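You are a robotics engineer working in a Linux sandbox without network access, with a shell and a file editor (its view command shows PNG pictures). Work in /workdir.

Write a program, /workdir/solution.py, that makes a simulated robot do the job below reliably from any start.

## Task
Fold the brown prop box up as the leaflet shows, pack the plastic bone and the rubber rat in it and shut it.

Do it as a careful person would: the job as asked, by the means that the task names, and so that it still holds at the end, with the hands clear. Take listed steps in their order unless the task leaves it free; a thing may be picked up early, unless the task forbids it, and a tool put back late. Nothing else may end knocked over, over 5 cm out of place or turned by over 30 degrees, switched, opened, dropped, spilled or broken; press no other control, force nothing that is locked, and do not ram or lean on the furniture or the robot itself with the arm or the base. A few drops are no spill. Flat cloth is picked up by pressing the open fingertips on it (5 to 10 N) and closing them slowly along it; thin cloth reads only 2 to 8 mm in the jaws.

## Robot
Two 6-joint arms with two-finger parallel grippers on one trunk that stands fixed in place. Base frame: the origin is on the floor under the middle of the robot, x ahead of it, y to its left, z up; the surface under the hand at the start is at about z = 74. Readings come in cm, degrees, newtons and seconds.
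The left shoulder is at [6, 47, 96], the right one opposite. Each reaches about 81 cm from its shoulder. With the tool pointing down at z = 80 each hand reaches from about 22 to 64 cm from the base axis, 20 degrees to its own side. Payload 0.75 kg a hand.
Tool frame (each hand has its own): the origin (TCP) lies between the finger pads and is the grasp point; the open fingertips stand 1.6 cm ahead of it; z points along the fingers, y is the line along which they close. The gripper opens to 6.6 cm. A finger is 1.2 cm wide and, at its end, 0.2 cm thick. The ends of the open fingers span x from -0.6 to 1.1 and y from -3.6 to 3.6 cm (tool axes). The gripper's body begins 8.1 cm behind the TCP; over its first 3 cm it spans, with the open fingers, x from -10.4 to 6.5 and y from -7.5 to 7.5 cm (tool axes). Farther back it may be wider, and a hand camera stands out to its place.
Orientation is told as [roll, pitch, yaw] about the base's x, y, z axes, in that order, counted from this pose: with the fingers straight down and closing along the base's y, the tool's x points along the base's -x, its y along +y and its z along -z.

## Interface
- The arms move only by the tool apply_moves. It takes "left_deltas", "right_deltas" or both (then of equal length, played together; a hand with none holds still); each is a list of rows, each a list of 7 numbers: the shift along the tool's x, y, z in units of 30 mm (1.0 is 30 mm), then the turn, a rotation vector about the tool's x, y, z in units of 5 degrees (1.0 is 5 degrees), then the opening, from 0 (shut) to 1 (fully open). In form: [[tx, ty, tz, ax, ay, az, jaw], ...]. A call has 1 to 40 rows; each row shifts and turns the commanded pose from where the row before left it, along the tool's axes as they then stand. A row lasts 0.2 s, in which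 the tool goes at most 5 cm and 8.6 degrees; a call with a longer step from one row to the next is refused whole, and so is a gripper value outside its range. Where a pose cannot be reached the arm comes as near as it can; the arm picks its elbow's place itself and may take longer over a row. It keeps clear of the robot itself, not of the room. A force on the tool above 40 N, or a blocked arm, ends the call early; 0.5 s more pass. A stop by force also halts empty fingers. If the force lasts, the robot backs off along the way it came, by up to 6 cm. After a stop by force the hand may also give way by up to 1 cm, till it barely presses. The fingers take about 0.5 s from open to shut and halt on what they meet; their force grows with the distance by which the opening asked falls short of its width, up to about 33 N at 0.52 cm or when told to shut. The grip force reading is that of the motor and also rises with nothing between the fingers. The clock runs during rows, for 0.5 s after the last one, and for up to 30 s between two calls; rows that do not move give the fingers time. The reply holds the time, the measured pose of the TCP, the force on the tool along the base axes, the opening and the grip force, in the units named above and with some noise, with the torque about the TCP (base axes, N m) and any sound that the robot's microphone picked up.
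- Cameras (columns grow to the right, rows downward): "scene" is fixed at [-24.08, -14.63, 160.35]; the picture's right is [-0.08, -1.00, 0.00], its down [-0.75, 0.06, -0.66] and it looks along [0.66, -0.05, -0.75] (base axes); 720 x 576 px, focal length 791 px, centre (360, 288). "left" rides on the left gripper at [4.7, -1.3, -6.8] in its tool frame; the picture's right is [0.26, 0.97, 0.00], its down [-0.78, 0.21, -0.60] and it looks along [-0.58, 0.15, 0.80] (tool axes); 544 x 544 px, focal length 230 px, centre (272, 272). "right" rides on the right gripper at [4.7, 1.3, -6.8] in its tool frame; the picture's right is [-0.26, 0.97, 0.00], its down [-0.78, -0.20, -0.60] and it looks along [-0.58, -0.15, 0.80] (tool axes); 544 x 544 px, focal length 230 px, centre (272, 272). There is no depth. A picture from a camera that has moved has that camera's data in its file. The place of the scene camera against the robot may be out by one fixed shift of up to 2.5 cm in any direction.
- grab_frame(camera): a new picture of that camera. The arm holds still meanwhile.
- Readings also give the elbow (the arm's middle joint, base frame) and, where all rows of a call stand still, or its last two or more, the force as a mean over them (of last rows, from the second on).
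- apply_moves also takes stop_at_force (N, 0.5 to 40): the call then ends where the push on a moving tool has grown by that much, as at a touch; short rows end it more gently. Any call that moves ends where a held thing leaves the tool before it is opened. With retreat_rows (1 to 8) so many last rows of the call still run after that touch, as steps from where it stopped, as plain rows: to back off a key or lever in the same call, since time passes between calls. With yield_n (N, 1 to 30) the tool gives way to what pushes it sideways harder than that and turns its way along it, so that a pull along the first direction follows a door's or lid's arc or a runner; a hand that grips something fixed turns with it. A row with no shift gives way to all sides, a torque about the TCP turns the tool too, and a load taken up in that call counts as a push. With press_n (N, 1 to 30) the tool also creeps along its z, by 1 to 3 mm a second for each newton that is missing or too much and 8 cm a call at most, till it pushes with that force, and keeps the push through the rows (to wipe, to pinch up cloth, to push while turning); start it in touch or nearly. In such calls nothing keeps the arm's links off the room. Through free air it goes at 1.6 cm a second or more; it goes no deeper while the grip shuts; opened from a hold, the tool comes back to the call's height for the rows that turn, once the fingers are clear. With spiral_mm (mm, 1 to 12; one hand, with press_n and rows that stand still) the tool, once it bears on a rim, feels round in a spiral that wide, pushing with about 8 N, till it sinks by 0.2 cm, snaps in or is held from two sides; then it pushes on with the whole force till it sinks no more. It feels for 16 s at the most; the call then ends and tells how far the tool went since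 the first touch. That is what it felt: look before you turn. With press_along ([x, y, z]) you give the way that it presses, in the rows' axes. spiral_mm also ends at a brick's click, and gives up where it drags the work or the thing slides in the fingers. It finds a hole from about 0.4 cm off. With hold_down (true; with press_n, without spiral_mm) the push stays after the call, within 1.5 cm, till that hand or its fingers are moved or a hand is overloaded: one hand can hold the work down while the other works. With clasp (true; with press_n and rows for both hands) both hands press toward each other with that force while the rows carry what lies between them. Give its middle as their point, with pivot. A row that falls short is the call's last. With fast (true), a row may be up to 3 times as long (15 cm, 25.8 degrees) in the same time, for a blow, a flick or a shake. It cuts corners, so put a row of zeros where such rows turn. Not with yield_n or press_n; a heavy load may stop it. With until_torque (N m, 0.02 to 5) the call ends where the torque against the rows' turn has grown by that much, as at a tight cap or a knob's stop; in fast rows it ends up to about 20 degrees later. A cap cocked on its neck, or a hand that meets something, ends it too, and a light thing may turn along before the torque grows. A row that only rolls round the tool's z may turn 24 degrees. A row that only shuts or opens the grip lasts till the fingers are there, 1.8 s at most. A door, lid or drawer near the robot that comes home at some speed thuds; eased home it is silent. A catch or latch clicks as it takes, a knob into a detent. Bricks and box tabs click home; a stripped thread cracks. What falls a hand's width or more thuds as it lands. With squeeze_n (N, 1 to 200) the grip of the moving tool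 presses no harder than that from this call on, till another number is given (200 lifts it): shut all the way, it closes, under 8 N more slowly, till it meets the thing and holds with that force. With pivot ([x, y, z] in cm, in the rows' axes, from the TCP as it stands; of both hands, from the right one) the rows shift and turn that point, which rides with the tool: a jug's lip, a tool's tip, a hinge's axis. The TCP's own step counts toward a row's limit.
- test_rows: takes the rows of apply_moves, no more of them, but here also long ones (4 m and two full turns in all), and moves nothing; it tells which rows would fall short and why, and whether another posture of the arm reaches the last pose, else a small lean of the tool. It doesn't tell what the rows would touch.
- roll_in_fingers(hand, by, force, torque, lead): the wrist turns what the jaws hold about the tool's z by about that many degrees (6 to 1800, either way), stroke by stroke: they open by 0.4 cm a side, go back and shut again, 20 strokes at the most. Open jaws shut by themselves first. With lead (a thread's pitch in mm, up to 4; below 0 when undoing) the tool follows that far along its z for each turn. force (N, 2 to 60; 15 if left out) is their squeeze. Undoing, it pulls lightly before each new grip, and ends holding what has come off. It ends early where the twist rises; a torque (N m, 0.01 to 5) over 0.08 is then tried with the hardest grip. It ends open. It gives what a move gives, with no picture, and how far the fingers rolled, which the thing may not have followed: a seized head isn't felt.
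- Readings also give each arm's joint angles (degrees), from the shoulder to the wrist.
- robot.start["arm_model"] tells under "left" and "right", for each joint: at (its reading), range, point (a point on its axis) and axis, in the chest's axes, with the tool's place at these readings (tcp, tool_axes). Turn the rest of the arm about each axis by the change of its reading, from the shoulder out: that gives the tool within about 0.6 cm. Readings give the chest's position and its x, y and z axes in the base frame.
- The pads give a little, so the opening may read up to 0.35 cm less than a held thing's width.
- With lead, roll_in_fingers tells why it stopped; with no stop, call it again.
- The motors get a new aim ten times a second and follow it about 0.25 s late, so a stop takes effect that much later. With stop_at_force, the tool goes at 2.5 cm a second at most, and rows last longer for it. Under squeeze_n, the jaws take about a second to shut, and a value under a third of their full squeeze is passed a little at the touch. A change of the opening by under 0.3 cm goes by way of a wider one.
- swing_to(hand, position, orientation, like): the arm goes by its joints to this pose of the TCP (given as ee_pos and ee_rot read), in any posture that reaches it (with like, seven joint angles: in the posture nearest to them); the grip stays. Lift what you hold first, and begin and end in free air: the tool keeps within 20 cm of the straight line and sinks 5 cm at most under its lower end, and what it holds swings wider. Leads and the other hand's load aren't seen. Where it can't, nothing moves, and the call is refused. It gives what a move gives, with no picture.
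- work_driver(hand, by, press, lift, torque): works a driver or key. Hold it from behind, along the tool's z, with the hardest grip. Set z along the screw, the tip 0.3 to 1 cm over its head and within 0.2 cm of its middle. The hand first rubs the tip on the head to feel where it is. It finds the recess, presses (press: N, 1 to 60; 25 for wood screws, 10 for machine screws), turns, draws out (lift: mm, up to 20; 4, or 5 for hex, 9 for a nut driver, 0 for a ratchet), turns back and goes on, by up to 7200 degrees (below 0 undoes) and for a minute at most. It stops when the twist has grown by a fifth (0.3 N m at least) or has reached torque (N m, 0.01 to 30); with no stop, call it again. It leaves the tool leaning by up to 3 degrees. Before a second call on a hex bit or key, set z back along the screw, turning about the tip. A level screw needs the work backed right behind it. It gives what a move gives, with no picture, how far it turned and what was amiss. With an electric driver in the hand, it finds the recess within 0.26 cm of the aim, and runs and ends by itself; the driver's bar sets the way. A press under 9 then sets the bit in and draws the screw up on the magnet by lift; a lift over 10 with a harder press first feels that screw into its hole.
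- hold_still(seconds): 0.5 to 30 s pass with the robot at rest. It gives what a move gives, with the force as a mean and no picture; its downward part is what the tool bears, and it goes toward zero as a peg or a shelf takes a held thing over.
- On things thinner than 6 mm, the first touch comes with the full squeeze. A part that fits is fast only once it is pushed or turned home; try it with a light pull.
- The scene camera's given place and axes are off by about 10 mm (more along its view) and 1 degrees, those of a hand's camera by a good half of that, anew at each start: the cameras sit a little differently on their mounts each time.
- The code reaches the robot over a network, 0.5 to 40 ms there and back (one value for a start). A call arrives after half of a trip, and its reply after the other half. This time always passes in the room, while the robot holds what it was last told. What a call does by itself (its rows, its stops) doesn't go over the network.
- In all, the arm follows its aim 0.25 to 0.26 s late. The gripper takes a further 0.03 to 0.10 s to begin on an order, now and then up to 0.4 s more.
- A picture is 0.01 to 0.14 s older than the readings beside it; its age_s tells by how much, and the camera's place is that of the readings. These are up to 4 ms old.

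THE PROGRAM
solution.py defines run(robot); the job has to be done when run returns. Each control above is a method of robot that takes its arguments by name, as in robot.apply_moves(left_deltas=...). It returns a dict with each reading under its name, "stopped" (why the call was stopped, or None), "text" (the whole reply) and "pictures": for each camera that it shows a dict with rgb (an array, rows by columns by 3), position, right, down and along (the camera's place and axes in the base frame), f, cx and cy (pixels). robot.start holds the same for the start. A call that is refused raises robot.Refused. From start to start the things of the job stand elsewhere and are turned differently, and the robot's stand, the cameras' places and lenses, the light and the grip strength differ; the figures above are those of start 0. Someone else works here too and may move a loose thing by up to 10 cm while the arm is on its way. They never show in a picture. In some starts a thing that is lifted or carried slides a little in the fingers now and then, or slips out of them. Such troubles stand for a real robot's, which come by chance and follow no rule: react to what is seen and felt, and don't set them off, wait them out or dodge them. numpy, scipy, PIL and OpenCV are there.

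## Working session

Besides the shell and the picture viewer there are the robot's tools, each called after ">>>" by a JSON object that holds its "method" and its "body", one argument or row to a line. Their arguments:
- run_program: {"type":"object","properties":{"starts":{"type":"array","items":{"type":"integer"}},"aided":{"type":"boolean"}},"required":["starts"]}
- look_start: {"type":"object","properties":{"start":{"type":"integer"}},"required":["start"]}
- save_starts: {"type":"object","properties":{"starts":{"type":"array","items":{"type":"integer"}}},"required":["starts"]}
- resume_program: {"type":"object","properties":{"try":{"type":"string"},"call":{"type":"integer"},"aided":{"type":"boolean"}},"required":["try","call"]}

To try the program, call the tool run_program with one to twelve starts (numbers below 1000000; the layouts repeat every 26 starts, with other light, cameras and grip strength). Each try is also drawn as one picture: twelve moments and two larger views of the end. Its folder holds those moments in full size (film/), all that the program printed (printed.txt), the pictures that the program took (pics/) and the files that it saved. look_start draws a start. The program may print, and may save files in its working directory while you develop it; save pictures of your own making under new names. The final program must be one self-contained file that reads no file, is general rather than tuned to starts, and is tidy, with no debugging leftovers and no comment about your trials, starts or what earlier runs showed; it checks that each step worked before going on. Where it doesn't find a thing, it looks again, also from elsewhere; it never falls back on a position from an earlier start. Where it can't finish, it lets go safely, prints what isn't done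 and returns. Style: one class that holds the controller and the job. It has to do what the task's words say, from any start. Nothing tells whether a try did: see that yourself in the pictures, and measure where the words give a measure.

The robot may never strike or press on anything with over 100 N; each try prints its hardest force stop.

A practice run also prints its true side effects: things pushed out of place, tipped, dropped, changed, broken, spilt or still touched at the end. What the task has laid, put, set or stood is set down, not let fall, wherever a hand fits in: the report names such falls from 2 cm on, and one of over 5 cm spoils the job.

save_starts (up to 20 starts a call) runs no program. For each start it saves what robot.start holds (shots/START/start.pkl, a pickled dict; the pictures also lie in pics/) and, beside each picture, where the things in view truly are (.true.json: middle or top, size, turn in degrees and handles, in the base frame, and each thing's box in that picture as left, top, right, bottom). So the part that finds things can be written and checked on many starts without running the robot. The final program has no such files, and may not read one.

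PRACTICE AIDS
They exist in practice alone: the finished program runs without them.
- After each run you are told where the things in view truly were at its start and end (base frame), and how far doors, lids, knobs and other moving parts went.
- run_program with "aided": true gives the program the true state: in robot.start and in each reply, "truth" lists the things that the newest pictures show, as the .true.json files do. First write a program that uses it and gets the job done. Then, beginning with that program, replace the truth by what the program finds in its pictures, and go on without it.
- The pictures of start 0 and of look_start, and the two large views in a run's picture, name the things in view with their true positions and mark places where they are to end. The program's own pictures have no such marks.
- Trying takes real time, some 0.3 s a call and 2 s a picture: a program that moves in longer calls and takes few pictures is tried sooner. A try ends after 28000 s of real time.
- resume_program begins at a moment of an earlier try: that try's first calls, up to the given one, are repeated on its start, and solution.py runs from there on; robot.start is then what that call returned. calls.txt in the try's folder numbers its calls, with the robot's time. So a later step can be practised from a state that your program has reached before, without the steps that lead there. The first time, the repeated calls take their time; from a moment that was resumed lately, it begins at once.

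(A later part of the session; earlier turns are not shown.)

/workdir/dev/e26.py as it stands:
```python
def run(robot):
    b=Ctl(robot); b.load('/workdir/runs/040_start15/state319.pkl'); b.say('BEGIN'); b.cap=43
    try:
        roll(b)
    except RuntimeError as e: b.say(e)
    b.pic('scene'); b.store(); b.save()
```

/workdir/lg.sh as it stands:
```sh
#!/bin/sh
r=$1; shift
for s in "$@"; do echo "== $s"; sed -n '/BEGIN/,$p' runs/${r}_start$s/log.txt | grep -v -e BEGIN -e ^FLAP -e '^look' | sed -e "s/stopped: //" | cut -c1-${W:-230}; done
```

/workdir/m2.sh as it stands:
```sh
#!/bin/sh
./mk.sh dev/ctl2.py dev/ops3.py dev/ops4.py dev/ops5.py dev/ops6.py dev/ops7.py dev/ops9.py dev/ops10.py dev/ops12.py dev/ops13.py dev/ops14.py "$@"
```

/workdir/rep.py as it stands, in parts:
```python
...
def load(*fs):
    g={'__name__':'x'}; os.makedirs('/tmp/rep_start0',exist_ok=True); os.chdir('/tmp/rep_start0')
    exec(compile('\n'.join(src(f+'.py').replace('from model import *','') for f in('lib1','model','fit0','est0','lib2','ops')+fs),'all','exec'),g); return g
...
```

```bash
cd /workdir && wc -l dev/*.py | tail -80 && cat dev/lib2.py && cat dev/model.py
```

```text
    50 dev/ctl2.py
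    18 dev/e1.py
    36 dev/e10.py
    19 dev/e11.py
    17 dev/e12.py
    41 dev/e13.py
    27 dev/e14.py
    18 dev/e15.py
     7 dev/e16.py
     7 dev/e17.py
    11 dev/e18.py
     9 dev/e19.py
    13 dev/e2.py
    13 dev/e20.py
     6 dev/e21.py
    17 dev/e22.py
     7 dev/e23.py
     9 dev/e24.py
    10 dev/e25.py
     6 dev/e26.py
    22 dev/e27.py
    21 dev/e3.py
    22 dev/e4.py
    27 dev/e5.py
    29 dev/e6.py
    27 dev/e7.py
    37 dev/e8.py
     8 dev/e9.py
    82 dev/est0.py
    71 dev/fit0.py
    48 dev/lib0.py
    86 dev/lib1.py
   111 dev/lib2.py
    43 dev/model.py
    59 dev/ops.py
    87 dev/ops10.py
    27 dev/ops11.py
    67 dev/ops12.py
    26 dev/ops13.py
    40 dev/ops14.py
    45 dev/ops15.py
    21 dev/ops2.py
    73 dev/ops3.py
    42 dev/ops4.py
    57 dev/ops5.py
    36 dev/ops6.py
    46 dev/ops7.py
    46 dev/ops8.py
    50 dev/ops9.py
  1697 total
def V(v,d=1): return '('+','.join(f'{x+0:.{d}f}' for x in np.round(v,d)+0.)+')'
KJ=A(1.4,4.2,5,.8,1.2,.17); FR=A(.15,1.14,.4,.15,.28,.17)
def grav(h,q):
    p,R,ax,pt=fk(h,q); up=unit(pt[2]-pt[1]); n=np.cross
    return sum(m*.0981*ax[1]@n(c-pt[1],[0,0,-1]) for m,c in [(0.8,pt[1]+up*21),(0.32,(pt[2]+pt[3])/2),(0.41,pt[3]-ax[3]*4),(0.72,p-R[:,2]*11.5)])
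class Way:
    def __init__(s,p,R=None,F=(0,0,0),jaw=None,pt=None,n=None): s.p,s.R,s.F,s.jaw,s.pt,s.n=A(*p),R,A(*F),jaw,pt,n
class Ctl(Cal):
    def __init__(s,robot):
        super().__init__(robot)
        s.sg={h:np.zeros(6) for h in SG}; s.F={h:np.zeros(3) for h in SG}; s.pt={h:TIP for h in SG}; s.rec=[]; s.cap=39; s.low=1
    def aimed(s,h,q,sg,F):
        p,R,ax,pt=fk(h,q); g=grav(h,q)-6.5
        fr=FR+[0,.1*g,0,0,0,0]
        if F.any():
            F0=np.linalg.solve(np.hstack([np.cross(ax,(p-pt)/100),ax]),sg*fr*KJ)[:3]
            ks=np.arange(1,.6,-.04); nn=np.linalg.norm(F0+ks[:,None]*F,axis=1); k=ks[np.argmax(nn<max(s.cap,nn.min()+1.5))]; F=F*k; s.low=min(s.low,k)
        return q+sg*fr-[0,.39+.22*g,.05,0,0,0]+np.cross(ax,(p+R@s.pt[h]-pt)/100)@F/KJ
    def row(s,h,q,sg,F,jaw):
        p,R=fk(h,s.aimed(h,q,sg,F))[:2]; p0,Ra=s.cmd[h]; d=Ra.T@(p-p0); w=VR(Ra.T@R)
        k=min(1,4.8/max(np.linalg.norm(d),1e-9),8.4/max(np.linalg.norm(w),1e-9)); d,w=d*k,w*k
        s.cmd[h]=(p0+Ra@d,Ra@RV(w))
        return [float(x) for x in (*d/3,*w/5,jaw)]
    def play(s,seq,learn=.5,tag='',pre=True,**kw):
        """seq: hand -> list of (q,F,jaw), equal lengths"""
        rows={h:[] for h in seq}
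        for i in range(len(next(iter(seq.values())))):
            new={h:np.clip(s.sg[h]+(seq[h][i][0]-s.q[h])/.03,-1,1) for h in seq}
            if pre and any((abs(new[h]-s.sg[h])*FR).max()>.6 for h in seq):
                for h in seq: rows[h].append(s.row(h,s.q[h],new[h],s.F[h],s.jaw[h]))
            for h in seq:
                s.q[h],s.F[h],s.jaw[h]=seq[h][i]; s.sg[h]=new[h]
                rows[h].append(s.row(h,s.q[h],s.sg[h],s.F[h],s.jaw[h]))
        for h in seq: rows[h].append(s.row(h,s.q[h],s.sg[h],s.F[h],s.jaw[h]))
        for i in range(0,len(rows[h]),40):
            r=s.r.apply_moves(**{h+'_deltas':rows[h][i:i+40] for h in seq},**kw); s.last=r; s.note(r); s.calls+=1
            if r['stopped']: break
        extra=[l for l in r['text'].split('\n') if l.split(':')[0].replace('left_','').replace('right_','') not in STD and 'allow a turn' not in l and 'stops so far' not in l]
        out=''
        for h in seq:
            p,R=s.meas(h); pd,Rd=fk(h,s.q[h])[:2]; o,F=s.E.box()
            e=p+R@s.pt[h]-pd-Rd@s.pt[h]
            out+=f" {h[0]} {V(s.where(h,s.pt[h]))} e{V(F.T@e)} F{V(F.T@r[h+'_force'],0)} w{r[h+'_grip_width']:.1f}"
            s.rec.append(dict(h=h,qc=ik(h,*s.cmd[h],s.q[h]),qm=readq(h,r),qd=s.q[h],sg=s.sg[h],F=r[h+'_force'],T=r[h+'_torque'],Fd=s.F[h],stop=r['stopped'],n=s.calls))
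            if r['stopped'] or 'out of reach' in r['text']:
                s.cmd[h]=(p,R); s.q[h]=readq(h,r); s.F[h]=np.zeros(3); s.sg[h]=np.zeros(6)
            elif learn and (learn>.6 or not s.F[h].any()):
                s.cmd[h]=(s.cmd[h][0]+learn*(p-pd),RV(learn*VR(R@Rd.T))@s.cmd[h][1])
        extra=' '.join(extra).replace('stopped: ','').replace('the force on the tool passed its limit','F').replace(' hand','').replace('out of reach, approached as far as the arm can','OUT').split('(the readings')[0].split('; the commanded')[0]
        if tag!='-': s.say(f"#{s.calls} {tag}{out} |",s.angles(),extra[:90])
        elif extra: s.say(f"  !{s.calls}{out}",extra[:90])
        return r
    def solve(s,h,pb,Rb,pt,near):
        o,F=s.E.box(); R=F@Rb; p=o+F@A(*pb)-R@pt; x=s.E.x[s.E.sl(h)]; pm,Rm=p,R; q=near
        for i in range(3):
            q=ik(h,pm,Rm,near)
            if margin(q)<2: s.save(); raise RuntimeError(f'no reach {h} {pb} {q}')
            if i==2: return q
            pt_,Rt=arm_true(h,q,x); pm=pm+p-pt_; Rm=R@Rt.T@Rm
    def planned(s,h):
        o,F=s.E.box(); p,R=arm_true(h,s.q[h],s.E.x[s.E.sl(h)]); return F.T@(p+R@s.pt[h]-o),F.T@R
    def mv(s,step=2,turn=5,**kw):
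        plans={h:kw.pop(h) for h in SG if h in kw}; plans={h:(v if isinstance(v,list) else [v]) for h,v in plans.items()}
        seq={h:[] for h in plans}; Fb=s.E.box()[1]; cur={}
        for h in plans:
            if plans[h][0].pt is not None: s.pt[h]=plans[h][0].pt
            cur[h]=(*s.planned(h),s.F[h],s.jaw[h],s.q[h])
        for ws in zip(*plans.values()):
            n=1
            for h,w in zip(plans,ws):
                if w.R is None: w.R=cur[h][1]
                if w.jaw is None: w.jaw=cur[h][3]
                n=max(n,w.n or 1,np.linalg.norm(w.p-cur[h][0])/step,np.linalg.norm(VR(w.R@cur[h][1].T))/turn,np.linalg.norm(Fb@w.F-cur[h][2])/4)
            n=int(np.ceil(n-1e-3))
            for h,w in zip(plans,ws):
                p,R,F,j,q=cur[h]; rv=VR(w.R@R.T)
                for t in np.arange(1,n+1)/n:
                    q=s.solve(h,p+(w.p-p)*t,RV(rv*t)@R,s.pt[h],q); seq[h].append((q,F+(Fb@w.F-F)*t,j+(w.jaw-j)*t))
                cur[h]=(w.p,w.R,Fb@w.F,w.jaw,q)
        return s.play(seq,**kw)
    def swing(s,jaw=None,**kw):
        qs={h:kw.pop(h) for h in SG if h in kw}
        for h,w in qs.items():
            if isinstance(w,Way):
                if w.pt is not None: s.pt[h]=w.pt
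                if w.jaw is not None: s.jaw[h]=w.jaw
                qs[h]=s.solve(h,w.p,w.R,s.pt[h],None)
        n=int(max(max(abs(q-s.q[h]).max()/6,np.linalg.norm(fk(h,q)[0]-fk(h,s.q[h])[0])/3.5,np.linalg.norm(VR(fk(h,q)[1].T@fk(h,s.q[h])[1]))/6.5) for h,q in qs.items()))+1
        return s.play({h:[(s.q[h]+(q-s.q[h])*t,np.zeros(3),s.jaw[h] if jaw is None else jaw) for t in np.arange(1,n+1)/n] for h,q in qs.items()},pre=False,**kw)
    def travel(s,h,p,R,jaw=None): return s.swing(jaw=jaw,**{h:ik(h,p,R)})
    def ang(s,n): return s.T.get(n,{'now':0})['now']
    def wd(s,h): return s.last[h+'_grip_width']
    def shift(s):
        o,F=s.E.box(); return F.T@(A(*s.T['brown prop box']['centre'])-o)
    def angles(s,all=False):
        b=s.T['brown prop box']; o,F=s.E.box(); old=s.__dict__.setdefault('shown',{}); ch={n:t['now'] for n,t in s.T.items() if 'now' in t and abs(t['now']-(0 if all else old.get(n,0)))>2.5}; old.update(ch)
        return ' '.join(f"{''.join(w[0] for w in n.split())}={a:.0f}" for n,a in ch.items())+f" B{V((F.T@(A(*b['centre'])-o))[:2])}{(b['yaw']-s.E.x[-1])%360-180:.0f}"+(f" t{b['tilt']}" if b['tilt'] else '')
    def save(s): pickle.dump(s.log,open('log.pkl','wb')); pickle.dump(s.rec,open('rec.pkl','wb'))
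    def wait(s,t): s.last=s.r.hold_still(seconds=t); s.calls+=1; s.note(s.last); s.say(f'#{s.calls} wait',t,s.angles())
    def sync(s):
        t=s.T['brown prop box']; s.E.x[-3:-1]=t['centre'][:2]; d=(t['yaw']-s.E.x[-1])%360-180; s.E.x[-1]+=d if abs(d)>.9 else 0
    def store(s): pickle.dump({k:getattr(s,k) for k in 'E cmd q jaw T calls sg F pt'.split()}|dict(E=(s.E.x,s.E.P)),open(f'state{s.calls}.pkl','wb'))
    def load(s,f):
        d=pickle.load(open(f,'rb')); T={**d['T'],**s.T}; E=Est([0,0],0); E.x,E.P=d['E']; s.__dict__.update(d); s.E=E; s.T=T
PARK={'left':A(27,24,101),'right':A(28,-42,102)}
def begin(robot,n=5):
    b=Ctl(robot); b.start_est()
    for h,oth in (('left','right'),('right','left')):
        b.travel(oth,PARK[oth],rot([0,0,0])); b.calibrate(h,n)
    b.travel('right',PARK['right'],rot([0,0,0])); b.pic('scene'); b.store(); b.say('BEGIN')
    return b
import numpy as np, cv2
from scipy.spatial.transform import Rotation as Rot
def RV(v): return Rot.from_rotvec(np.radians(v)).as_matrix()
def VR(R): return np.degrees(Rot.from_matrix(R).as_rotvec())
def A(*a): return np.array(a,float)
def mirror(p): return [(-x,y) for x,y in p][::-1]
SIDE=[(8.15,-8.32),(13.05,-8.32),(13.05,8.33),(8.15,8.33)]
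FEAR=[(8.42,8.33),(12.92,8.33),(12.92,11.9),(11.9,14.28),(8.42,14.28)]
BEAR=[(8.42,-8.32),(8.42,-14.0),(11.9,-14.0),(12.92,-12.0),(12.92,-8.32)]
WING=[(7.7,-14.3),(7.7,-29.3),(11.68,-27.75),(11.68,-18.85),(10.25,-16.5),(8.75,-14.9)]
PANELS={
 'base':(None,None,None,[(-8.15,-8.65),(8.15,-8.65),(8.15,8.67),(-8.15,8.67)]),
 'left side':('base',(8.15,0),(0,-1),SIDE),
 'right side':('base',(-8.15,0),(0,1),mirror(SIDE)),
 'left front ear':('left side',(0,8.33),(1,0),FEAR),
 'right front ear':('right side',(0,8.33),(1,0),mirror(FEAR)),
 'left back ear':('left side',(0,-8.32),(-1,0),BEAR),
 'right back ear':('right side',(0,-8.32),(-1,0),mirror(BEAR)),
 'front wall':('base',(0,8.67),(1,0),[(-8.15,8.67),(8.15,8.67),(8.15,13.56),(-8.15,13.56)]),
 'wall top':('front wall',(0,13.56),(1,0),[(-7.85,13.56),(7.85,13.56),(7.85,14.24),(-7.85,14.24)]),
 'inner wall':('wall top',(0,14.24),(1,0),[(-7.85,14.24),(7.85,14.24),(7.66,18.82),(6.1,18.82),(6.1,19.1),(2.85,19.1),(2.85,18.82),(-2.85,18.82),(-2.85,19.1),(-6.1,19.1),(-6.1,18.82),(-7.66,18.82)]),
 'back wall':('base',(0,-8.65),(-1,0),[(-8.15,-13.55),(8.15,-13.55),(8.15,-8.65),(-8.15,-8.65)]),
 'lid':('back wall',(0,-13.55),(-1,0),[(-7.7,-29.84),(7.7,-29.84),(7.7,-13.55),(-7.7,-13.55)]),
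 'left lid wing':('lid',(7.7,0),(0,-1),WING),
 'right lid wing':('lid',(-7.7,0),(0,1),mirror(WING)),
 'lid flap':('lid',(0,-29.84),(-1,0),[(-5.95,-33.95),(5.95,-33.95),(6.96,-29.84),(-6.96,-29.84)]),
}
def panel_frames(ang):
    T={'base':(np.eye(3),A(0,0,0.15))}
    for n,(par,piv,ax,_) in PANELS.items():
        if par:
            R,t=T[par]; Q=RV(A(*ax,0)*ang.get(n,0)); p=A(*piv,0)
            T[n]=(R@Q,t+R@(p-Q@p))
    return T
def draw(rgb,Rc,c,o,F,ang,f=230.1,cx=272,cy=272,col=(0,255,0),s=1):
    T=panel_frames(ang)
    for n,(par,piv,ax,poly) in PANELS.items():
        R,t=T[n]; P=np.array([(x,y,.15) for x,y in poly]); P=np.concatenate([np.linspace(P[i],P[(i+1)%len(P)],12) for i in range(len(P))])
        Q=((P@R.T+t)@F.T+o-c)@Rc.T
        ok=Q[:,2]>1; uv=((Q[:,:2]/np.maximum(Q[:,2:],1)*f+[cx,cy])*s-.5)
        for i in range(len(P)-1):
            if ok[i] and ok[i+1]: cv2.line(rgb,tuple((uv[i]*16).astype(int).tolist()),tuple((uv[i+1]*16).astype(int).tolist()),col,1,cv2.LINE_AA,4)
    return rgb
```

```bash
cd /workdir && ./m2.sh dev/ops15.py dev/e26.py && wc -l solution.py
```

```text
1076 solution.py
```

>>> {"method": "resume_program", "body": {
  "try": "040_start15",
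  "call": 319,
  "aided": true
}}

```text
start 15: the program ran to its end; ended at 1087 s after 49 calls; force stops 1, the hardest at 40 N; side effects: prop box is still touched; prop box inner is still touched; picture: runs/044_start15/film.png
truly, at the start (base frame, cm): brown prop box middle [40.5, -20.6, 74.1], turned 171.0 degrees; plastic bone middle [35.2, 7.5, 75.2], turned -18.0 degrees; brown prop box inside top [40.4, -20.7, 74.3], turned 171.0 degrees; rubber rat middle [54.8, 8.9, 75.3], turned -136.0 degrees; brown prop box right side middle [30.0, -18.8, 74.1], turned to 0.0 degrees (shut 90.0, open 0.0); brown prop box right front ear middle [31.8, -7.7, 74.1], turned to -0.0 degrees (shut 90.0, open 0.0); brown prop box front wall middle [42.3, -9.6, 74.1], turned to -0.0 degrees (shut 90.0, open 0.0); brown prop box wall top middle [42.7, -6.8, 74.1], turned to -0.0 degrees (shut 90.0, open 0.0); brown prop box right back ear middle [28.2, -29.8, 74.1], turned to 0.0 degrees (shut 90.0, open 0.0); brown prop box inner wall middle [43.2, -4.1, 74.1], turned to 0.0 degrees (shut 90.0, open 0.0); brown prop box back wall middle [38.6, -31.5, 74.1], turned to -0.0 degrees (shut 90.0, open 0.0); brown prop box left side middle [50.9, -22.3, 74.1], turned to 0.0 degrees (shut 90.0, open 0.0); brown prop box left front ear middle [52.8, -11.2, 74.1], turned to -0.0 degrees (shut 90.0, open 0.0); brown prop box left back ear middle [49.1, -33.2, 74.1], turned to 0.0 degrees (shut 90.0, open 0.0); brown prop box right lid wing middle [27.4, -40.8, 74.1], turned to 0.0 degrees (shut 90.0, open 0.0); brown prop box lid middle [36.9, -42.0, 74.1], turned to 0.0 degrees (shut 90.0, open 0.0)
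truly, at the end (base frame, cm): brown prop box middle [38.5, -10.6, 74.1], turned -169.0 degrees; plastic bone middle [54.9, -14.5, 75.2], turned -91.0 degrees; brown prop box inside top [38.6, -10.7, 74.3], turned -169.0 degrees; rubber rat middle [54.8, 8.9, 75.3], turned -136.0 degrees; brown prop box inner wall middle [37.2, -3.7, 78.0], turned to 107.1 degrees (shut 90.0, open 0.0); brown prop box wall top middle [36.8, -1.8, 79.4], turned to 30.2 degrees (shut 90.0, open 0.0); brown prop box front wall middle [36.8, -1.8, 76.6], turned to 84.5 degrees (shut 90.0, open 0.0); brown prop box back wall middle [40.7, -21.5, 74.2], turned to 0.4 degrees (shut 90.0, open 0.0); brown prop box right back ear middle [34.9, -20.4, 76.6], turned to 76.6 degrees (shut 90.0, open 0.0); brown prop box left back ear middle [45.7, -18.2, 76.6], turned to 77.7 degrees (shut 90.0, open 0.0); brown prop box right side middle [30.5, -12.2, 76.6], turned to 89.3 degrees (shut 90.0, open 0.0); brown prop box left side middle [46.6, -9.0, 76.6], turned to 89.3 degrees (shut 90.0, open 0.0); brown prop box lid middle [42.8, -31.9, 74.2], turned to -0.4 degrees (shut 90.0, open 0.0); brown prop box right lid wing middle [33.4, -34.1, 74.2], turned to 0.3 degrees (shut 90.0, open 0.0); brown prop box left lid wing middle [52.2, -30.3, 74.2], turned to 0.2 degrees (shut 90.0, open 0.0); brown prop box lid flap middle [44.7, -41.8, 74.2], turned to 0.2 degrees (shut 90.0, open 0.0)
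truly, parts that move: brown prop box right side turns from 90 (shut) to 0 (open) degrees: 0 at the start, 0 to 92.2 on the way, 89.3 at the end; brown prop box right front ear turns from 90 (shut) to 0 (open) degrees: -0 at the start, -0 to 111 on the way, 89.2 at the end; brown prop box front wall turns from 90 (shut) to 0 (open) degrees: -0 at the start, -0 to 88.7 on the way, 84.5 at the end; brown prop box wall top turns from 90 (shut) to 0 (open) degrees: -0 at the start, -0 to 97.9 on the way, 30.2 at the end; brown prop box right back ear turns from 90 (shut) to 0 (open) degrees: 0 at the start, 0 to 76.7 on the way, 76.6 at the end; brown prop box inner wall turns from 90 (shut) to 0 (open) degrees: 0 at the start, 0 to 118.2 on the way, 107.1 at the end; brown prop box back wall turns from 90 (shut) to 0 (open) degrees: -0 at the start, -0 to 0.4 on the way, 0.4 at the end; brown prop box left side turns from 90 (shut) to 0 (open) degrees: 0 at the start, 0 to 90.8 on the way, 89.3 at the end
```

```bash
cd /workdir && W=190 ./lg.sh 044 15
```

```text
== 15
holder 1.9
#322 hold r (-0.1,-4.2,0.1) e(-0.1,-0.2,-0.1) F(2,-1,34) w0.0 | rs=84 rfe=76 wt=51 rbe=77 ls=85 lfe=70 lbe=78 B(0.0,0.1)0 
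#323 roll l (0.0,19.5,9.2) e(0.0,-0.1,0.0) F(1,-2,7) w3.2 |  B(0.0,0.0)0 
#326 pinch l (0.2,15.1,2.6) e(0.2,-0.2,0.1) F(-3,6,6) w0.2 | wt=54 B(0.0,0.0)0 
#327 lift l (0.2,12.1,6.4) e(0.2,-0.6,0.4) F(-4,18,-3) w0.2 | fw=42 wt=48 ls=78 lfe=74 B(0.0,0.0)0 
    F(0,10,-1)g33 42.1 48.7 0.4 78.4 81.8 74.3 77.8
#332 back l (0.2,16.9,1.7) e(0.2,-0.1,0.7) F(-5,7,8) w0.0 | fw=21 wt=53 B(0.0,0.0)0 [stop 19 ]rehold31
#333 f35.8 l (0.3,12.3,3.5) e(0.3,-0.2,1.0) F(0,6,-8) w0.0 | fw=38 wt=67 B(0.0,0.0)0 
#334 f60 l (0.3,11.2,4.5) e(0.3,0.0,0.7) F(1,3,-10) w0.0 | rs=80 rfe=80 fw=54 wt=62 B(0.1,0.0)0 
#335 f88 l (0.3,9.0,5.5) e(0.3,-0.2,1.0) F(-6,14,8) w0.0 | rfe=86 fw=75 B(0.1,0.0)0 
    F(-3,11,6)g0 75.9 61.2 1.3 77.7 79.8 74.3 86.3
#338 off l (0.2,14.2,7.2) e(0.2,0.1,0.8) F(6,-11,-11) w2.5 | rfe=78 fw=40 wt=53 B(0.1,0.0)0 
    F(6,-11,-11)g0 40.4 53.0 1.3 77.9 79.8 74.3 78.3
#340 u1 l (0.1,11.4,6.4) e(0.2,-0.1,0.4) F(-5,12,6) w3.5 | fw=47 wt=65 B(0.1,0.0)0 
    F(-5,12,6)g0 46.6 65.0 2.2 77.9 79.8 74.3 78.3
#342 u2 l (0.1,10.2,5.9) e(0.1,0.0,0.4) F(-2,9,6) w4.5 | fw=52 wt=74 iw=4 B(0.1,0.0)0 
    F(-2,9,6)g0 51.7 74.1 3.7 77.9 79.5 74.3 79.2
#344 u3 l (0.1,9.3,5.1) e(0.1,0.1,0.3) F(-4,12,7) w5.2 | fw=55 wt=84 B(0.1,0.0)0 
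    F(-4,12,7)g0 55.2 83.6 5.9 77.8 79.3 74.3 80.3
#346 u4 l (0.1,8.4,4.7) e(0.1,-0.1,0.6) F(-5,11,9) w5.6 | rfe=87 fw=62 iw=8 B(0.1,0.0)0 
    F(-5,11,9)g1 62.1 85.5 7.5 78.6 79.9 74.3 87.1
#348 u5 l (0.1,8.2,3.8) e(0.1,0.1,0.4) F(-5,12,9) w5.6 | rs=88 rfe=95 wt=98 ls=87 B(0.1,0.0)0 
    F(-5,12,9)g2 62.1 97.9 8.8 87.3 87.9 74.3 94.8
#350 u6 l (0.1,7.8,3.8) e(0.2,0.4,0.5) F(-9,24,14) w4.3 | rs=91 rfe=107 fw=68 wt=78 iw=36 ls=91 B(0.1,0.0)0 
    F(-9,24,14)g14 68.0 78.1 36.5 90.8 90.9 74.3 107.2
#352 u7 l (0.2,7.2,3.6) e(0.3,0.0,1.1) F(-9,27,15) w4.0 | rfe=111 fw=78 wt=44 iw=72 ls=87 B(0.1,-0.1)0 
    F(-9,27,15)g17 78.2 44.5 71.9 87.2 92.1 74.3 110.8
#354 u8 l (0.3,7.0,3.7) e(0.3,-0.3,1.9) F(-9,29,19) w3.7 | fw=85 wt=9 iw=107 B(0.1,-0.1)0 
    F(-9,29,19)g30 84.8 8.8 106.8 87.2 92.2 74.3 111.0
#356 u9 l (0.3,6.9,3.7) e(0.3,-0.8,2.3) F(-8,24,18) w3.6 |  B(0.2,-0.1)0 
    F(-8,24,18)g29 86.6 7.6 107.8 87.2 92.2 74.3 111.0
#358 u10 l (0.3,6.8,3.6) e(0.2,-1.2,2.4) F(-6,14,13) w3.6 | fw=88 B(0.2,-0.1)0 
    F(-6,14,13)g29 87.6 7.5 108.1 87.2 92.2 74.3 110.8
#360 u11 l (0.2,6.9,3.7) e(0.2,-1.4,2.4) F(-5,9,11) w3.6 |  B(0.2,-0.1)0 
    F(-5,9,11)g27 88.0 7.6 108.3 87.2 92.2 74.3 110.4
#362 sq0.3 l (0.2,7.1,3.7) e(0.2,-1.2,2.4) F(0,-7,16) w3.2 | rfe=106 wt=2 iw=117 B(0.1,0.0)0 
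    F(0,-7,16)g33 88.4 1.8 117.2 87.0 92.1 74.3 105.5
#364 sq1 l (0.2,7.1,3.6) e(0.2,-1.3,2.4) F(9,-29,0) w3.1 |  B(0.1,0.0)0 
    F(9,-29,0)g33 88.7 1.7 118.2 87.0 92.1 74.3 104.7
#366 open l (0.3,7.6,2.7) e(0.2,-0.7,1.3) F(-4,10,4) w3.5 | rfe=89 fw=84 wt=30 iw=107 B(0.1,0.0)0 
    F(-4,10,4)g3 84.5 30.1 107.1 89.3 89.3 74.3 89.2
rs=89 rfe=89 fw=84 wt=30 rbe=77 iw=107 ls=89 lfe=74 lbe=78 B(0.1,0.0)0
```

View /workdir/runs/044_start15/film.png

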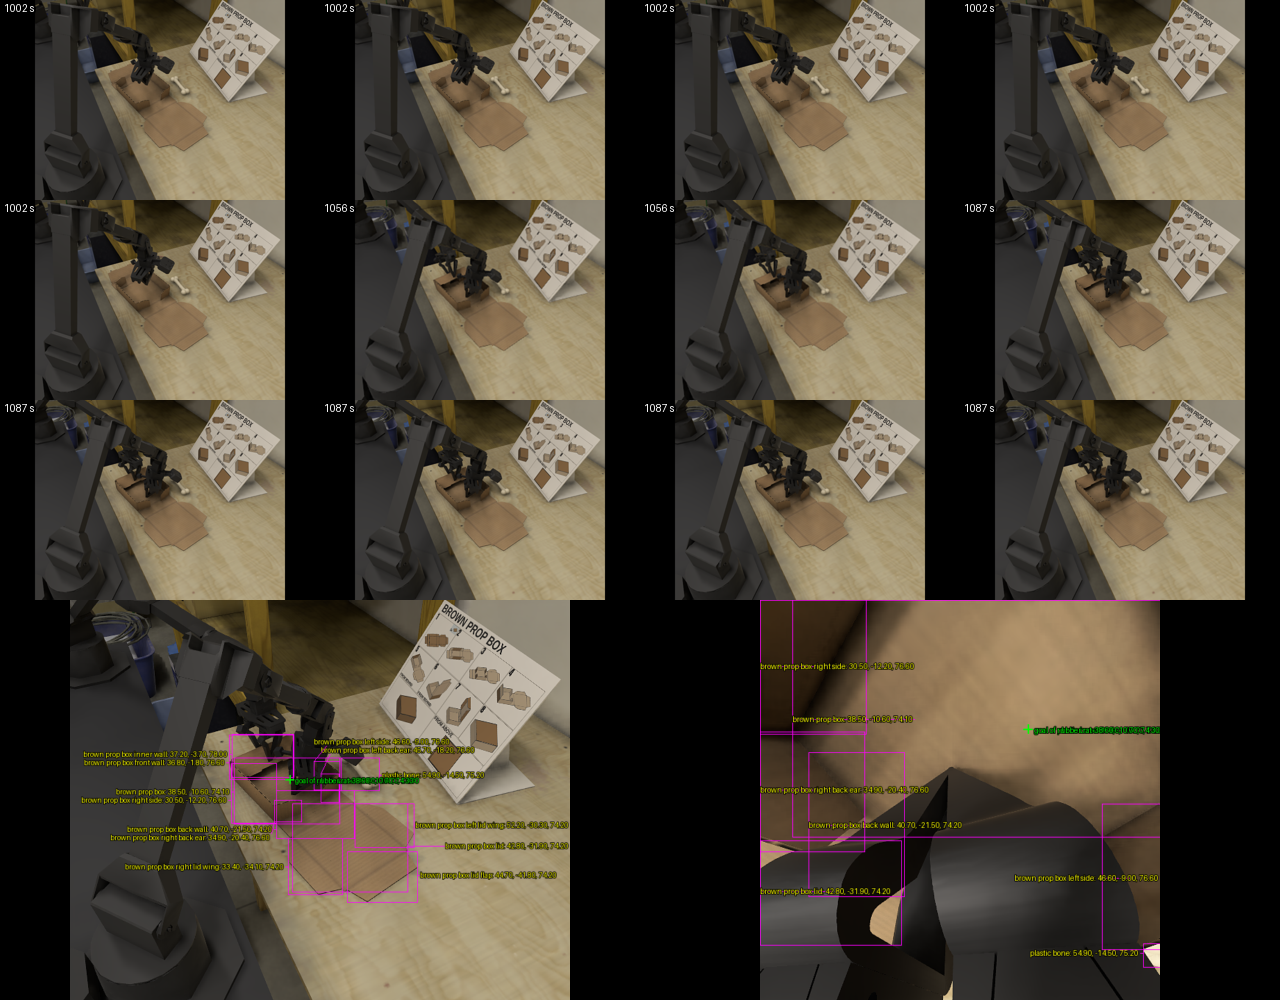

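```bash
cd /workdir && cat > t.py <<'E'
import pickle,numpy as np,sys
np.set_printoptions(precision=2,suppress=True,linewidth=200)
R=pickle.load(open(sys.argv[1]+'/rec.pkl','rb'))
for r in R:
    if r['h']=='left': print(r['n'],'qd',r['qd'].round(1),'err',r['qm']-r['qd'],'c-m',r['qc']-r['qm'],'sg',r['sg'].astype(int),'b',r['bias'][1:3])
E
python t.py runs/044_start15; cat dev/lib1.py | head -60; cat r3.py; cat dev/ops12.py | head -30
```

```text
323 qd [-45.8  20.1 114.  -43.9  24.5 -18.4] err [-0.2   0.15 -0.43  1.07  0.21 -1.23] c-m [ 0.35  0.66  0.78 -1.22 -0.49  1.4 ] sg [ 1  1  1 -1 -1  1] b [0. 0.]
325 qd [-47.6  27.1 110.2 -49.1  21.4 -14.2] err [ 0.1  -0.19 -0.06  0.52 -0.1  -0.52] c-m [-0.15  0.88 -0.17 -1.21 -0.28  1.31] sg [-1  1 -1 -1 -1  1] b [-0.07  0.22]
326 qd [-49.2  34.2 105.5 -53.7  19.2 -10.5] err [ 0.04  0.05 -0.42  0.42 -0.01 -1.01] c-m [-0.14  0.67  0.22 -1.37 -0.32  2.06] sg [-1  1 -1 -1 -1  1] b [0.02 0.25]
327 qd [-57.5  49.6  58.5   3.8  74.4 -69.7] err [ 0.22 -0.05 -0.84 -0.65 -0.46  0.12] c-m [-0.85 -0.19  0.17 -0.25  0.13  0.54] sg [-1  1 -1  1  1 -1] b [0.02 0.25]
330 qd [ -43.9   37.7  117.3 -120.1   32.    60.5] err [ 0.59 -6.56  3.5   6.86 -1.5  -5.61] c-m [-0.69  7.34 -3.7  -7.81  1.73  6.66] sg [-1  1 -1 -1  1  1] b [0.02 0.25]
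332 qd [ -43.9   37.7  117.3 -120.1   32.    60.5] err [ 0.1  -0.85  0.32 -0.65  0.29  0.81] c-m [-0.25  1.61 -0.77  0.5  -0.01 -0.64] sg [-1  1 -1 -1  1  1] b [0. 0.]
333 qd [ -47.8   38.8  108.6 -113.5   26.6   49.1] err [ 0.18 -1.23  0.35 -0.44  0.17  0.47] c-m [-0.5  -0.69 -0.97  0.42 -0.18 -0.67] sg [-1 -1 -1  1 -1 -1] b [0. 0.]
334 qd [ -48.8   37.9  106.3 -108.6   24.8   42.7] err [ 0.28 -0.94  0.32  0.15  0.06 -0.05] c-m [-0.67 -0.97 -0.95 -0.16 -0.11 -0.15] sg [-1 -1 -1  1 -1 -1] b [0. 0.]
335 qd [ -50.2   38.8  101.9 -103.    22.9   35.4] err [ 0.1  -1.15  0.14  0.19 -0.18 -0.43] c-m [-0.53  1.72 -0.73 -0.16  0.03  0.24] sg [-1  1 -1  1 -1 -1] b [0. 0.]
338 qd [-47.3  30.4 111.1 -93.2  22.6  28.6] err [ 0.11 -1.23  0.69 -1.   -0.27  1.  ] c-m [ 0.04 -0.33 -0.34  1.15 -0.01 -1.17] sg [ 1 -1  1  1 -1 -1] b [0. 0.]
340 qd [-49.3  33.6 105.3 -88.7  21.1  22.1] err [-0.02 -0.47 -0.19  1.57 -0.36 -1.63] c-m [-0.28  1.8  -0.63 -0.94  0.22  0.95] sg [-1  1 -1  1 -1 -1] b [ 0.62 -0.35]
342 qd [-50.3  35.6 101.8 -82.9  20.1  15.5] err [-0.03 -0.51  0.12  0.19 -0.37 -0.19] c-m [-0.32  1.9  -0.92  0.46  0.22 -0.48] sg [-1  1 -1  1 -1 -1] b [ 0.62 -0.35]
344 qd [-51.3  37.6  98.1 -72.9  19.3   4.8] err [ 0.03 -0.52  0.14  1.55 -0.17 -1.59] c-m [-0.38  2.02 -0.87 -0.84  0.01  0.93] sg [-1  1 -1  1 -1 -1] b [ 0.62 -0.35]
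346 qd [-52.3  39.4  94.3 -58.8  19.5  -9.9] err [ 0.08 -0.68  0.03  0.63  0.22 -0.63] c-m [-0.36  2.3  -0.66  0.15  0.24 -0.02] sg [-1  1 -1  1  1 -1] b [ 0.62 -0.35]
348 qd [-53.4  41.2  89.3 -38.7  22.5 -30.4] err [ 0.12 -0.54 -0.02  1.72  0.6  -1.37] c-m [-0.26  2.45 -0.41 -0.79  0.11  0.75] sg [-1  1 -1  1  1 -1] b [ 0.62 -0.35]
350 qd [-54.9  44.   80.7 -19.5  31.3 -50.2] err [ 0.11 -1.04  0.71  1.45  0.51 -1.53] c-m [-0.53  2.84 -1.27 -0.71  0.04  0.87] sg [-1  1 -1  1  1 -1] b [ 0.62 -0.35]
352 qd [-56.1  47.6  72.6 -10.   41.  -59.7] err [-0.02 -1.14 -0.21  1.29  1.18 -1.29] c-m [-0.63  2.84 -0.45 -0.74 -0.93  0.6 ] sg [-1  1 -1  1  1 -1] b [ 0.62 -0.35]
354 qd [-57.   51.4  65.1  -4.9  49.7 -64.6] err [-0.12 -2.15  0.47  0.86  0.13 -1.  ] c-m [-0.49  3.69 -1.19 -0.37  0.02  0.3 ] sg [-1  1 -1  1  1 -1] b [ 0.62 -0.35]
356 qd [-57.3  53.   62.1  -3.   53.7 -66.2] err [-0.09 -2.14 -0.2   0.16  0.07 -0.62] c-m [-0.49  3.53 -0.57  0.32  0.04 -0.07] sg [-1  1 -1  1  1 -1] b [ 0.62 -0.35]
358 qd [-57.4  53.8  60.5  -1.9  56.3 -67. ] err [-0.32 -1.84 -0.9   0.38 -0.12 -1.06] c-m [-0.15  3.26  0.17  0.15  0.33  0.37] sg [-1  1 -1  1  1 -1] b [ 0.62 -0.35]
360 qd [-57.9  56.2  55.    0.1  63.  -68.7] err [-0.31 -1.8  -1.04  0.03 -0.61 -1.14] c-m [-0.04  3.23  0.36  0.54  0.91  0.46] sg [-1  1 -1  1  1 -1] b [ 0.62 -0.35]
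362 qd [-57.9  56.2  55.    0.1  63.  -68.7] err [-0.35 -1.83 -0.91  0.4  -0.18 -1.44] c-m [0.3  3.26 1.04 0.18 0.48 1.1 ] sg [1 1 1 1 1 1] b [ 0.62 -0.35]
364 qd [-57.9  56.   55.6   0.1  62.7 -68.6] err [-0.42 -1.83 -0.85  0.44 -0.46 -1.52] c-m [ 0.36  0.49  0.98 -0.17  0.2   1.18] sg [ 1 -1  1 -1 -1  1] b [ 0.62 -0.35]
366 qd [-57.9  56.2  54.8   0.1  63.2 -68.7] err [-0.23 -0.77 -1.05  0.67  0.37 -0.96] c-m [ 0.32  1.84  0.25 -0.32  0.05  0.64] sg [ 1  1 -1 -1  1  1] b [ 0.62 -0.35]
import numpy as np, pickle, time, cv2, os
from scipy.spatial.transform import Rotation as Rot
np.set_printoptions(precision=2,suppress=True,linewidth=170)
R0=np.diag([-1.,1,-1]); CT=np.array([[0,0,1],[0,1,0],[-1,0,0.]])
def rot(rpy): return Rot.from_euler('xyz',rpy,degrees=True).as_matrix()@R0
def rpy(R): return Rot.from_matrix(R@R0).as_euler('xyz',degrees=True)
def RV(v): return cv2.Rodrigues(np.radians(np.array(v,float)))[0]
def VR(R): return np.degrees(Rot.from_matrix(R).as_rotvec())
def A(*a): return np.array(a,float)
def unit(v): v=np.array(v,float); return v/np.linalg.norm(v)
def RX(a): return RV([a,0,0])
def RY(a): return RV([0,a,0])
def RZ(a): return RV([0,0,a])
SG={'left':-1,'right':1}; L1,L2,L3,EL=30.59,30.0,19.97,78.69
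LIM=np.array([[-175,175],[-104,70],[2,178],[-175,175],[-105,126],[-175,175.]])
def shoulder(h): return A(6,-47*SG[h],96.01)
def fk(h,q):
    Ra=RZ(q[0]); e=shoulder(h)+L1*(Ra@RY(q[1]-EL))[:,0]; Rf=Ra@RY(q[1]+q[2]-90); w=e+L2*Rf[:,0]
    R4=Rf@RX(q[3]); R5=R4@RY(q[4]); R=R5@RX(q[5])@CT
    return w+L3*R[:,2],R,np.array([[0,0,1],Ra[:,1],Ra[:,1],Rf[:,0],R4[:,1],R5[:,0]]),np.array([shoulder(h),shoulder(h),e,w,w,w])
def ik(h,p,R,near=None):
    d=p-L3*R[:,2]-shoulder(h); r=np.linalg.norm(d)
    if r>L1+L2-.02: return None
    el=np.degrees(np.arcsin(d[2]/r)+np.arccos((L1**2+r*r-L2**2)/(2*L1*r))); bend=np.degrees(np.arccos((r*r-L1**2-L2**2)/(2*L1*L2)))
    q=A(np.degrees(np.arctan2(d[1],d[0])),EL-el,bend+90-EL,0,0,0)
    M=(RZ(q[0])@RY(q[1]+q[2]-90)).T@R@CT.T
    q[3:]=np.degrees([np.arctan2(M[1,0],-M[2,0]),np.arccos(np.clip(M[0,0],-1,1)),np.arctan2(M[0,1],M[0,2])])
    if near is not None:
        alt=q*[1,1,1,1,-1,1]+[0,0,0,180,0,180]
        c=[near+(x-near+180)%360-180 for x in (q,alt)]
        q=min(c,key=lambda x:abs(x-near).sum())
    return q
def margin(q): return -99 if q is None else min((q-LIM[:,0]).min(),(LIM[:,1]-q).min())
def readq(h,r):
    s=SG[h]; q=np.array(r[h+'_joint angles'])[[0,1,3,4,5,6]]*[s,1,1,s,1,s]
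    k=ik(h,np.array(r[h+'_ee_pos']),rot(r[h+'_ee_rot']),q)
    return q if k is None or abs(k-q).max()>3 else k
STD=('clock','ee_pos','ee_rot','force','torque','grip_width','grip_force','joint angles','elbow','chest position','chest axes','mean force')
class Bot:
    def __init__(s,robot):
        s.r=robot; s.last=robot.start; s.log=[]; s.T={}; s.out=open('log.txt','w'); s.calls=0
        s.q={h:readq(h,s.last) for h in SG}
        s.cmd={h:s.meas(h) for h in SG}
        s.jaw={h:min(1,s.last[h+'_grip_width']/6.59) for h in SG}
        s.note(robot.start)
    def say(s,*a): print(*a,file=s.out,flush=True)
    def note(s,r):
        for t in r.get('truth',[]): s.T[t['name'].replace('brown prop box ','')]=t
    def meas(s,h): return np.array(s.last[h+'_ee_pos']),rot(s.last[h+'_ee_rot'])
    def rows(s,h,wps,jaw,step,rstep):
        p0,Ra=s.cmd[h]; rows=[]
        for p,R in wps:
            p=np.array(p,float); rv=VR(Ra.T@R)
            n=int(max(1,np.ceil(np.linalg.norm(p-p0)/step-1e-6),np.ceil(np.linalg.norm(rv)/rstep-1e-6)))
            for i in range(n):
                rows.append([float(x) for x in list(Ra.T@(p-p0)/n/3)+list(rv/n/5)+[jaw]])
                Ra=Ra@RV(rv/n)
                q=ik(h,p0+(p-p0)*(i+1)/n,Ra,s.q[h])
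                if margin(q)<1: s.say('UNREACHABLE',h,p,q)
                else: s.q[h]=q
from rep import *
g=load('ctl2','ops3','ops4','ops5','ops6','ops7','ops9','ops10','ops12','ops13','ops14','ops15')
s,wt,iw=map(float,sys.argv[1:4])
r=Rep((37.5,-11,19),{'side':s,'ear':78,'wall top':wt,'inner wall':iw},err=1); b=ctl(g,r); b.cap=43; b.store=lambda:0
g['roll'](b)
n=len(r.film); r.show([8,9,10,11,12,14,16,18,20,23],(37.5,-11,19),views=((0,0),),ctr=(0,11,6),sc=10,size=(190,200))
def lway(X,lam=0):
    def way(y,z,phi,w=6.59,cmd=None,F=(0,0),n=None):
        c=A(0,-cs_(phi)[0],cs_(phi)[1]); up=A(0,cs_(phi)[1],cs_(phi)[0]); up=up*cs_(lam)[0]-A(cs_(lam)[1],0,0)
        return Way(A(X,y,z)+c*w/2,aim(-up,-c),F=(0,*F),jaw=np.clip((w if cmd is None else cmd)/6.59,0,1),pt=A(.25,0,1.65),n=n)
    return way
def holder2(b,h,p,others,dirs,zc=6):
    p=A(*p); c=[]
    for tilt,az in dirs:
        for yaw in range(0,360,15):
            R=aim(lean(az,tilt),A(*cs_(yaw),0))
            W=lambda z,F=(0,0,0),n=None,d=(0,0,0),R=R:Way(p+UP*z+d,R,F=F,jaw=0,pt=A(.25-.6*np.clip(R[2,0]*8,-1,1),0,1.68),n=n)
            c.append((min(3,apart(W(0),others),(sph(W(0))[:-1,2]-SPH[:-1,3]).min()-zc+1,(55-stretch(b,h,[W(0)]))/2),W))
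    return max([(min(m,score(b,h,[W(9),W(0)])/4),W) for m,W in sorted(c,key=lambda x:-x[0])[:30]],key=lambda x:x[0])
def bend_top(b,FH=25,end=122,Y=11):
    b.sync(); h='left'; a0=chord(b,'roll')
    def on(w,a,n=2):
        ph=np.interp(a,[30,90],[46,56]); p=A(13.56,.15)+np.interp(a,[20,60,120],[3.6,4,3.6])*cs_(a)+.45*cs_(a-90)
        return w(p[0]+b.shift()[1],max(.4,p[1]),ph,2.5*0,F=3*cs_(a+90),n=n)
    c=[]
    for X in(-5,0,4):
        w=lway(X); KEY=[w(21,3,46,0)]+[on(w,a) for a in(15,60,90,end)]
        m,W=holder2(b,'right',(0,Y,0),KEY,[(t,a) for t in(30,36) for a in(75,90,105)]); c.append((min(m,score(b,h,KEY)/4),X,W))
    b.say([(round(x[0],1),x[1]) for x in c]); m,X,W=max(c,key=lambda x:x[0]); w=lway(X); b.say(W(0).R[:,0],W(0).R[:,2])
    def show(): b.pic(h); b.say('   ',st(b,h),*[b.ang(n) for n in('front wall','wall top','inner wall')])
    hold(b,'right',W,FH); b.swing(left=w(22,9,46,0),tag='over'); b.pic(h); b.sync()
    M(b,h,[w(21,2,46,0),w(20,.5,46,0)])
    for As in((a0-8,a0,a0+15,a0+30),(70,85,100),(110,end)): M(b,h,[on(w,a) for a in As],learn=0,tag=f'a{As[-1]:.0f}'); show()
    rest(b,5); M(b,h,[on(w,100),on(w,70),w(19,5,50,0),w(19,10,46,0)],learn=0); unhold(b,'right',W); show()
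def roll(b,FH=25,ph=46):
    b.sync(); h='left'; w=lway(0); t0=chord(b,'roll')
```

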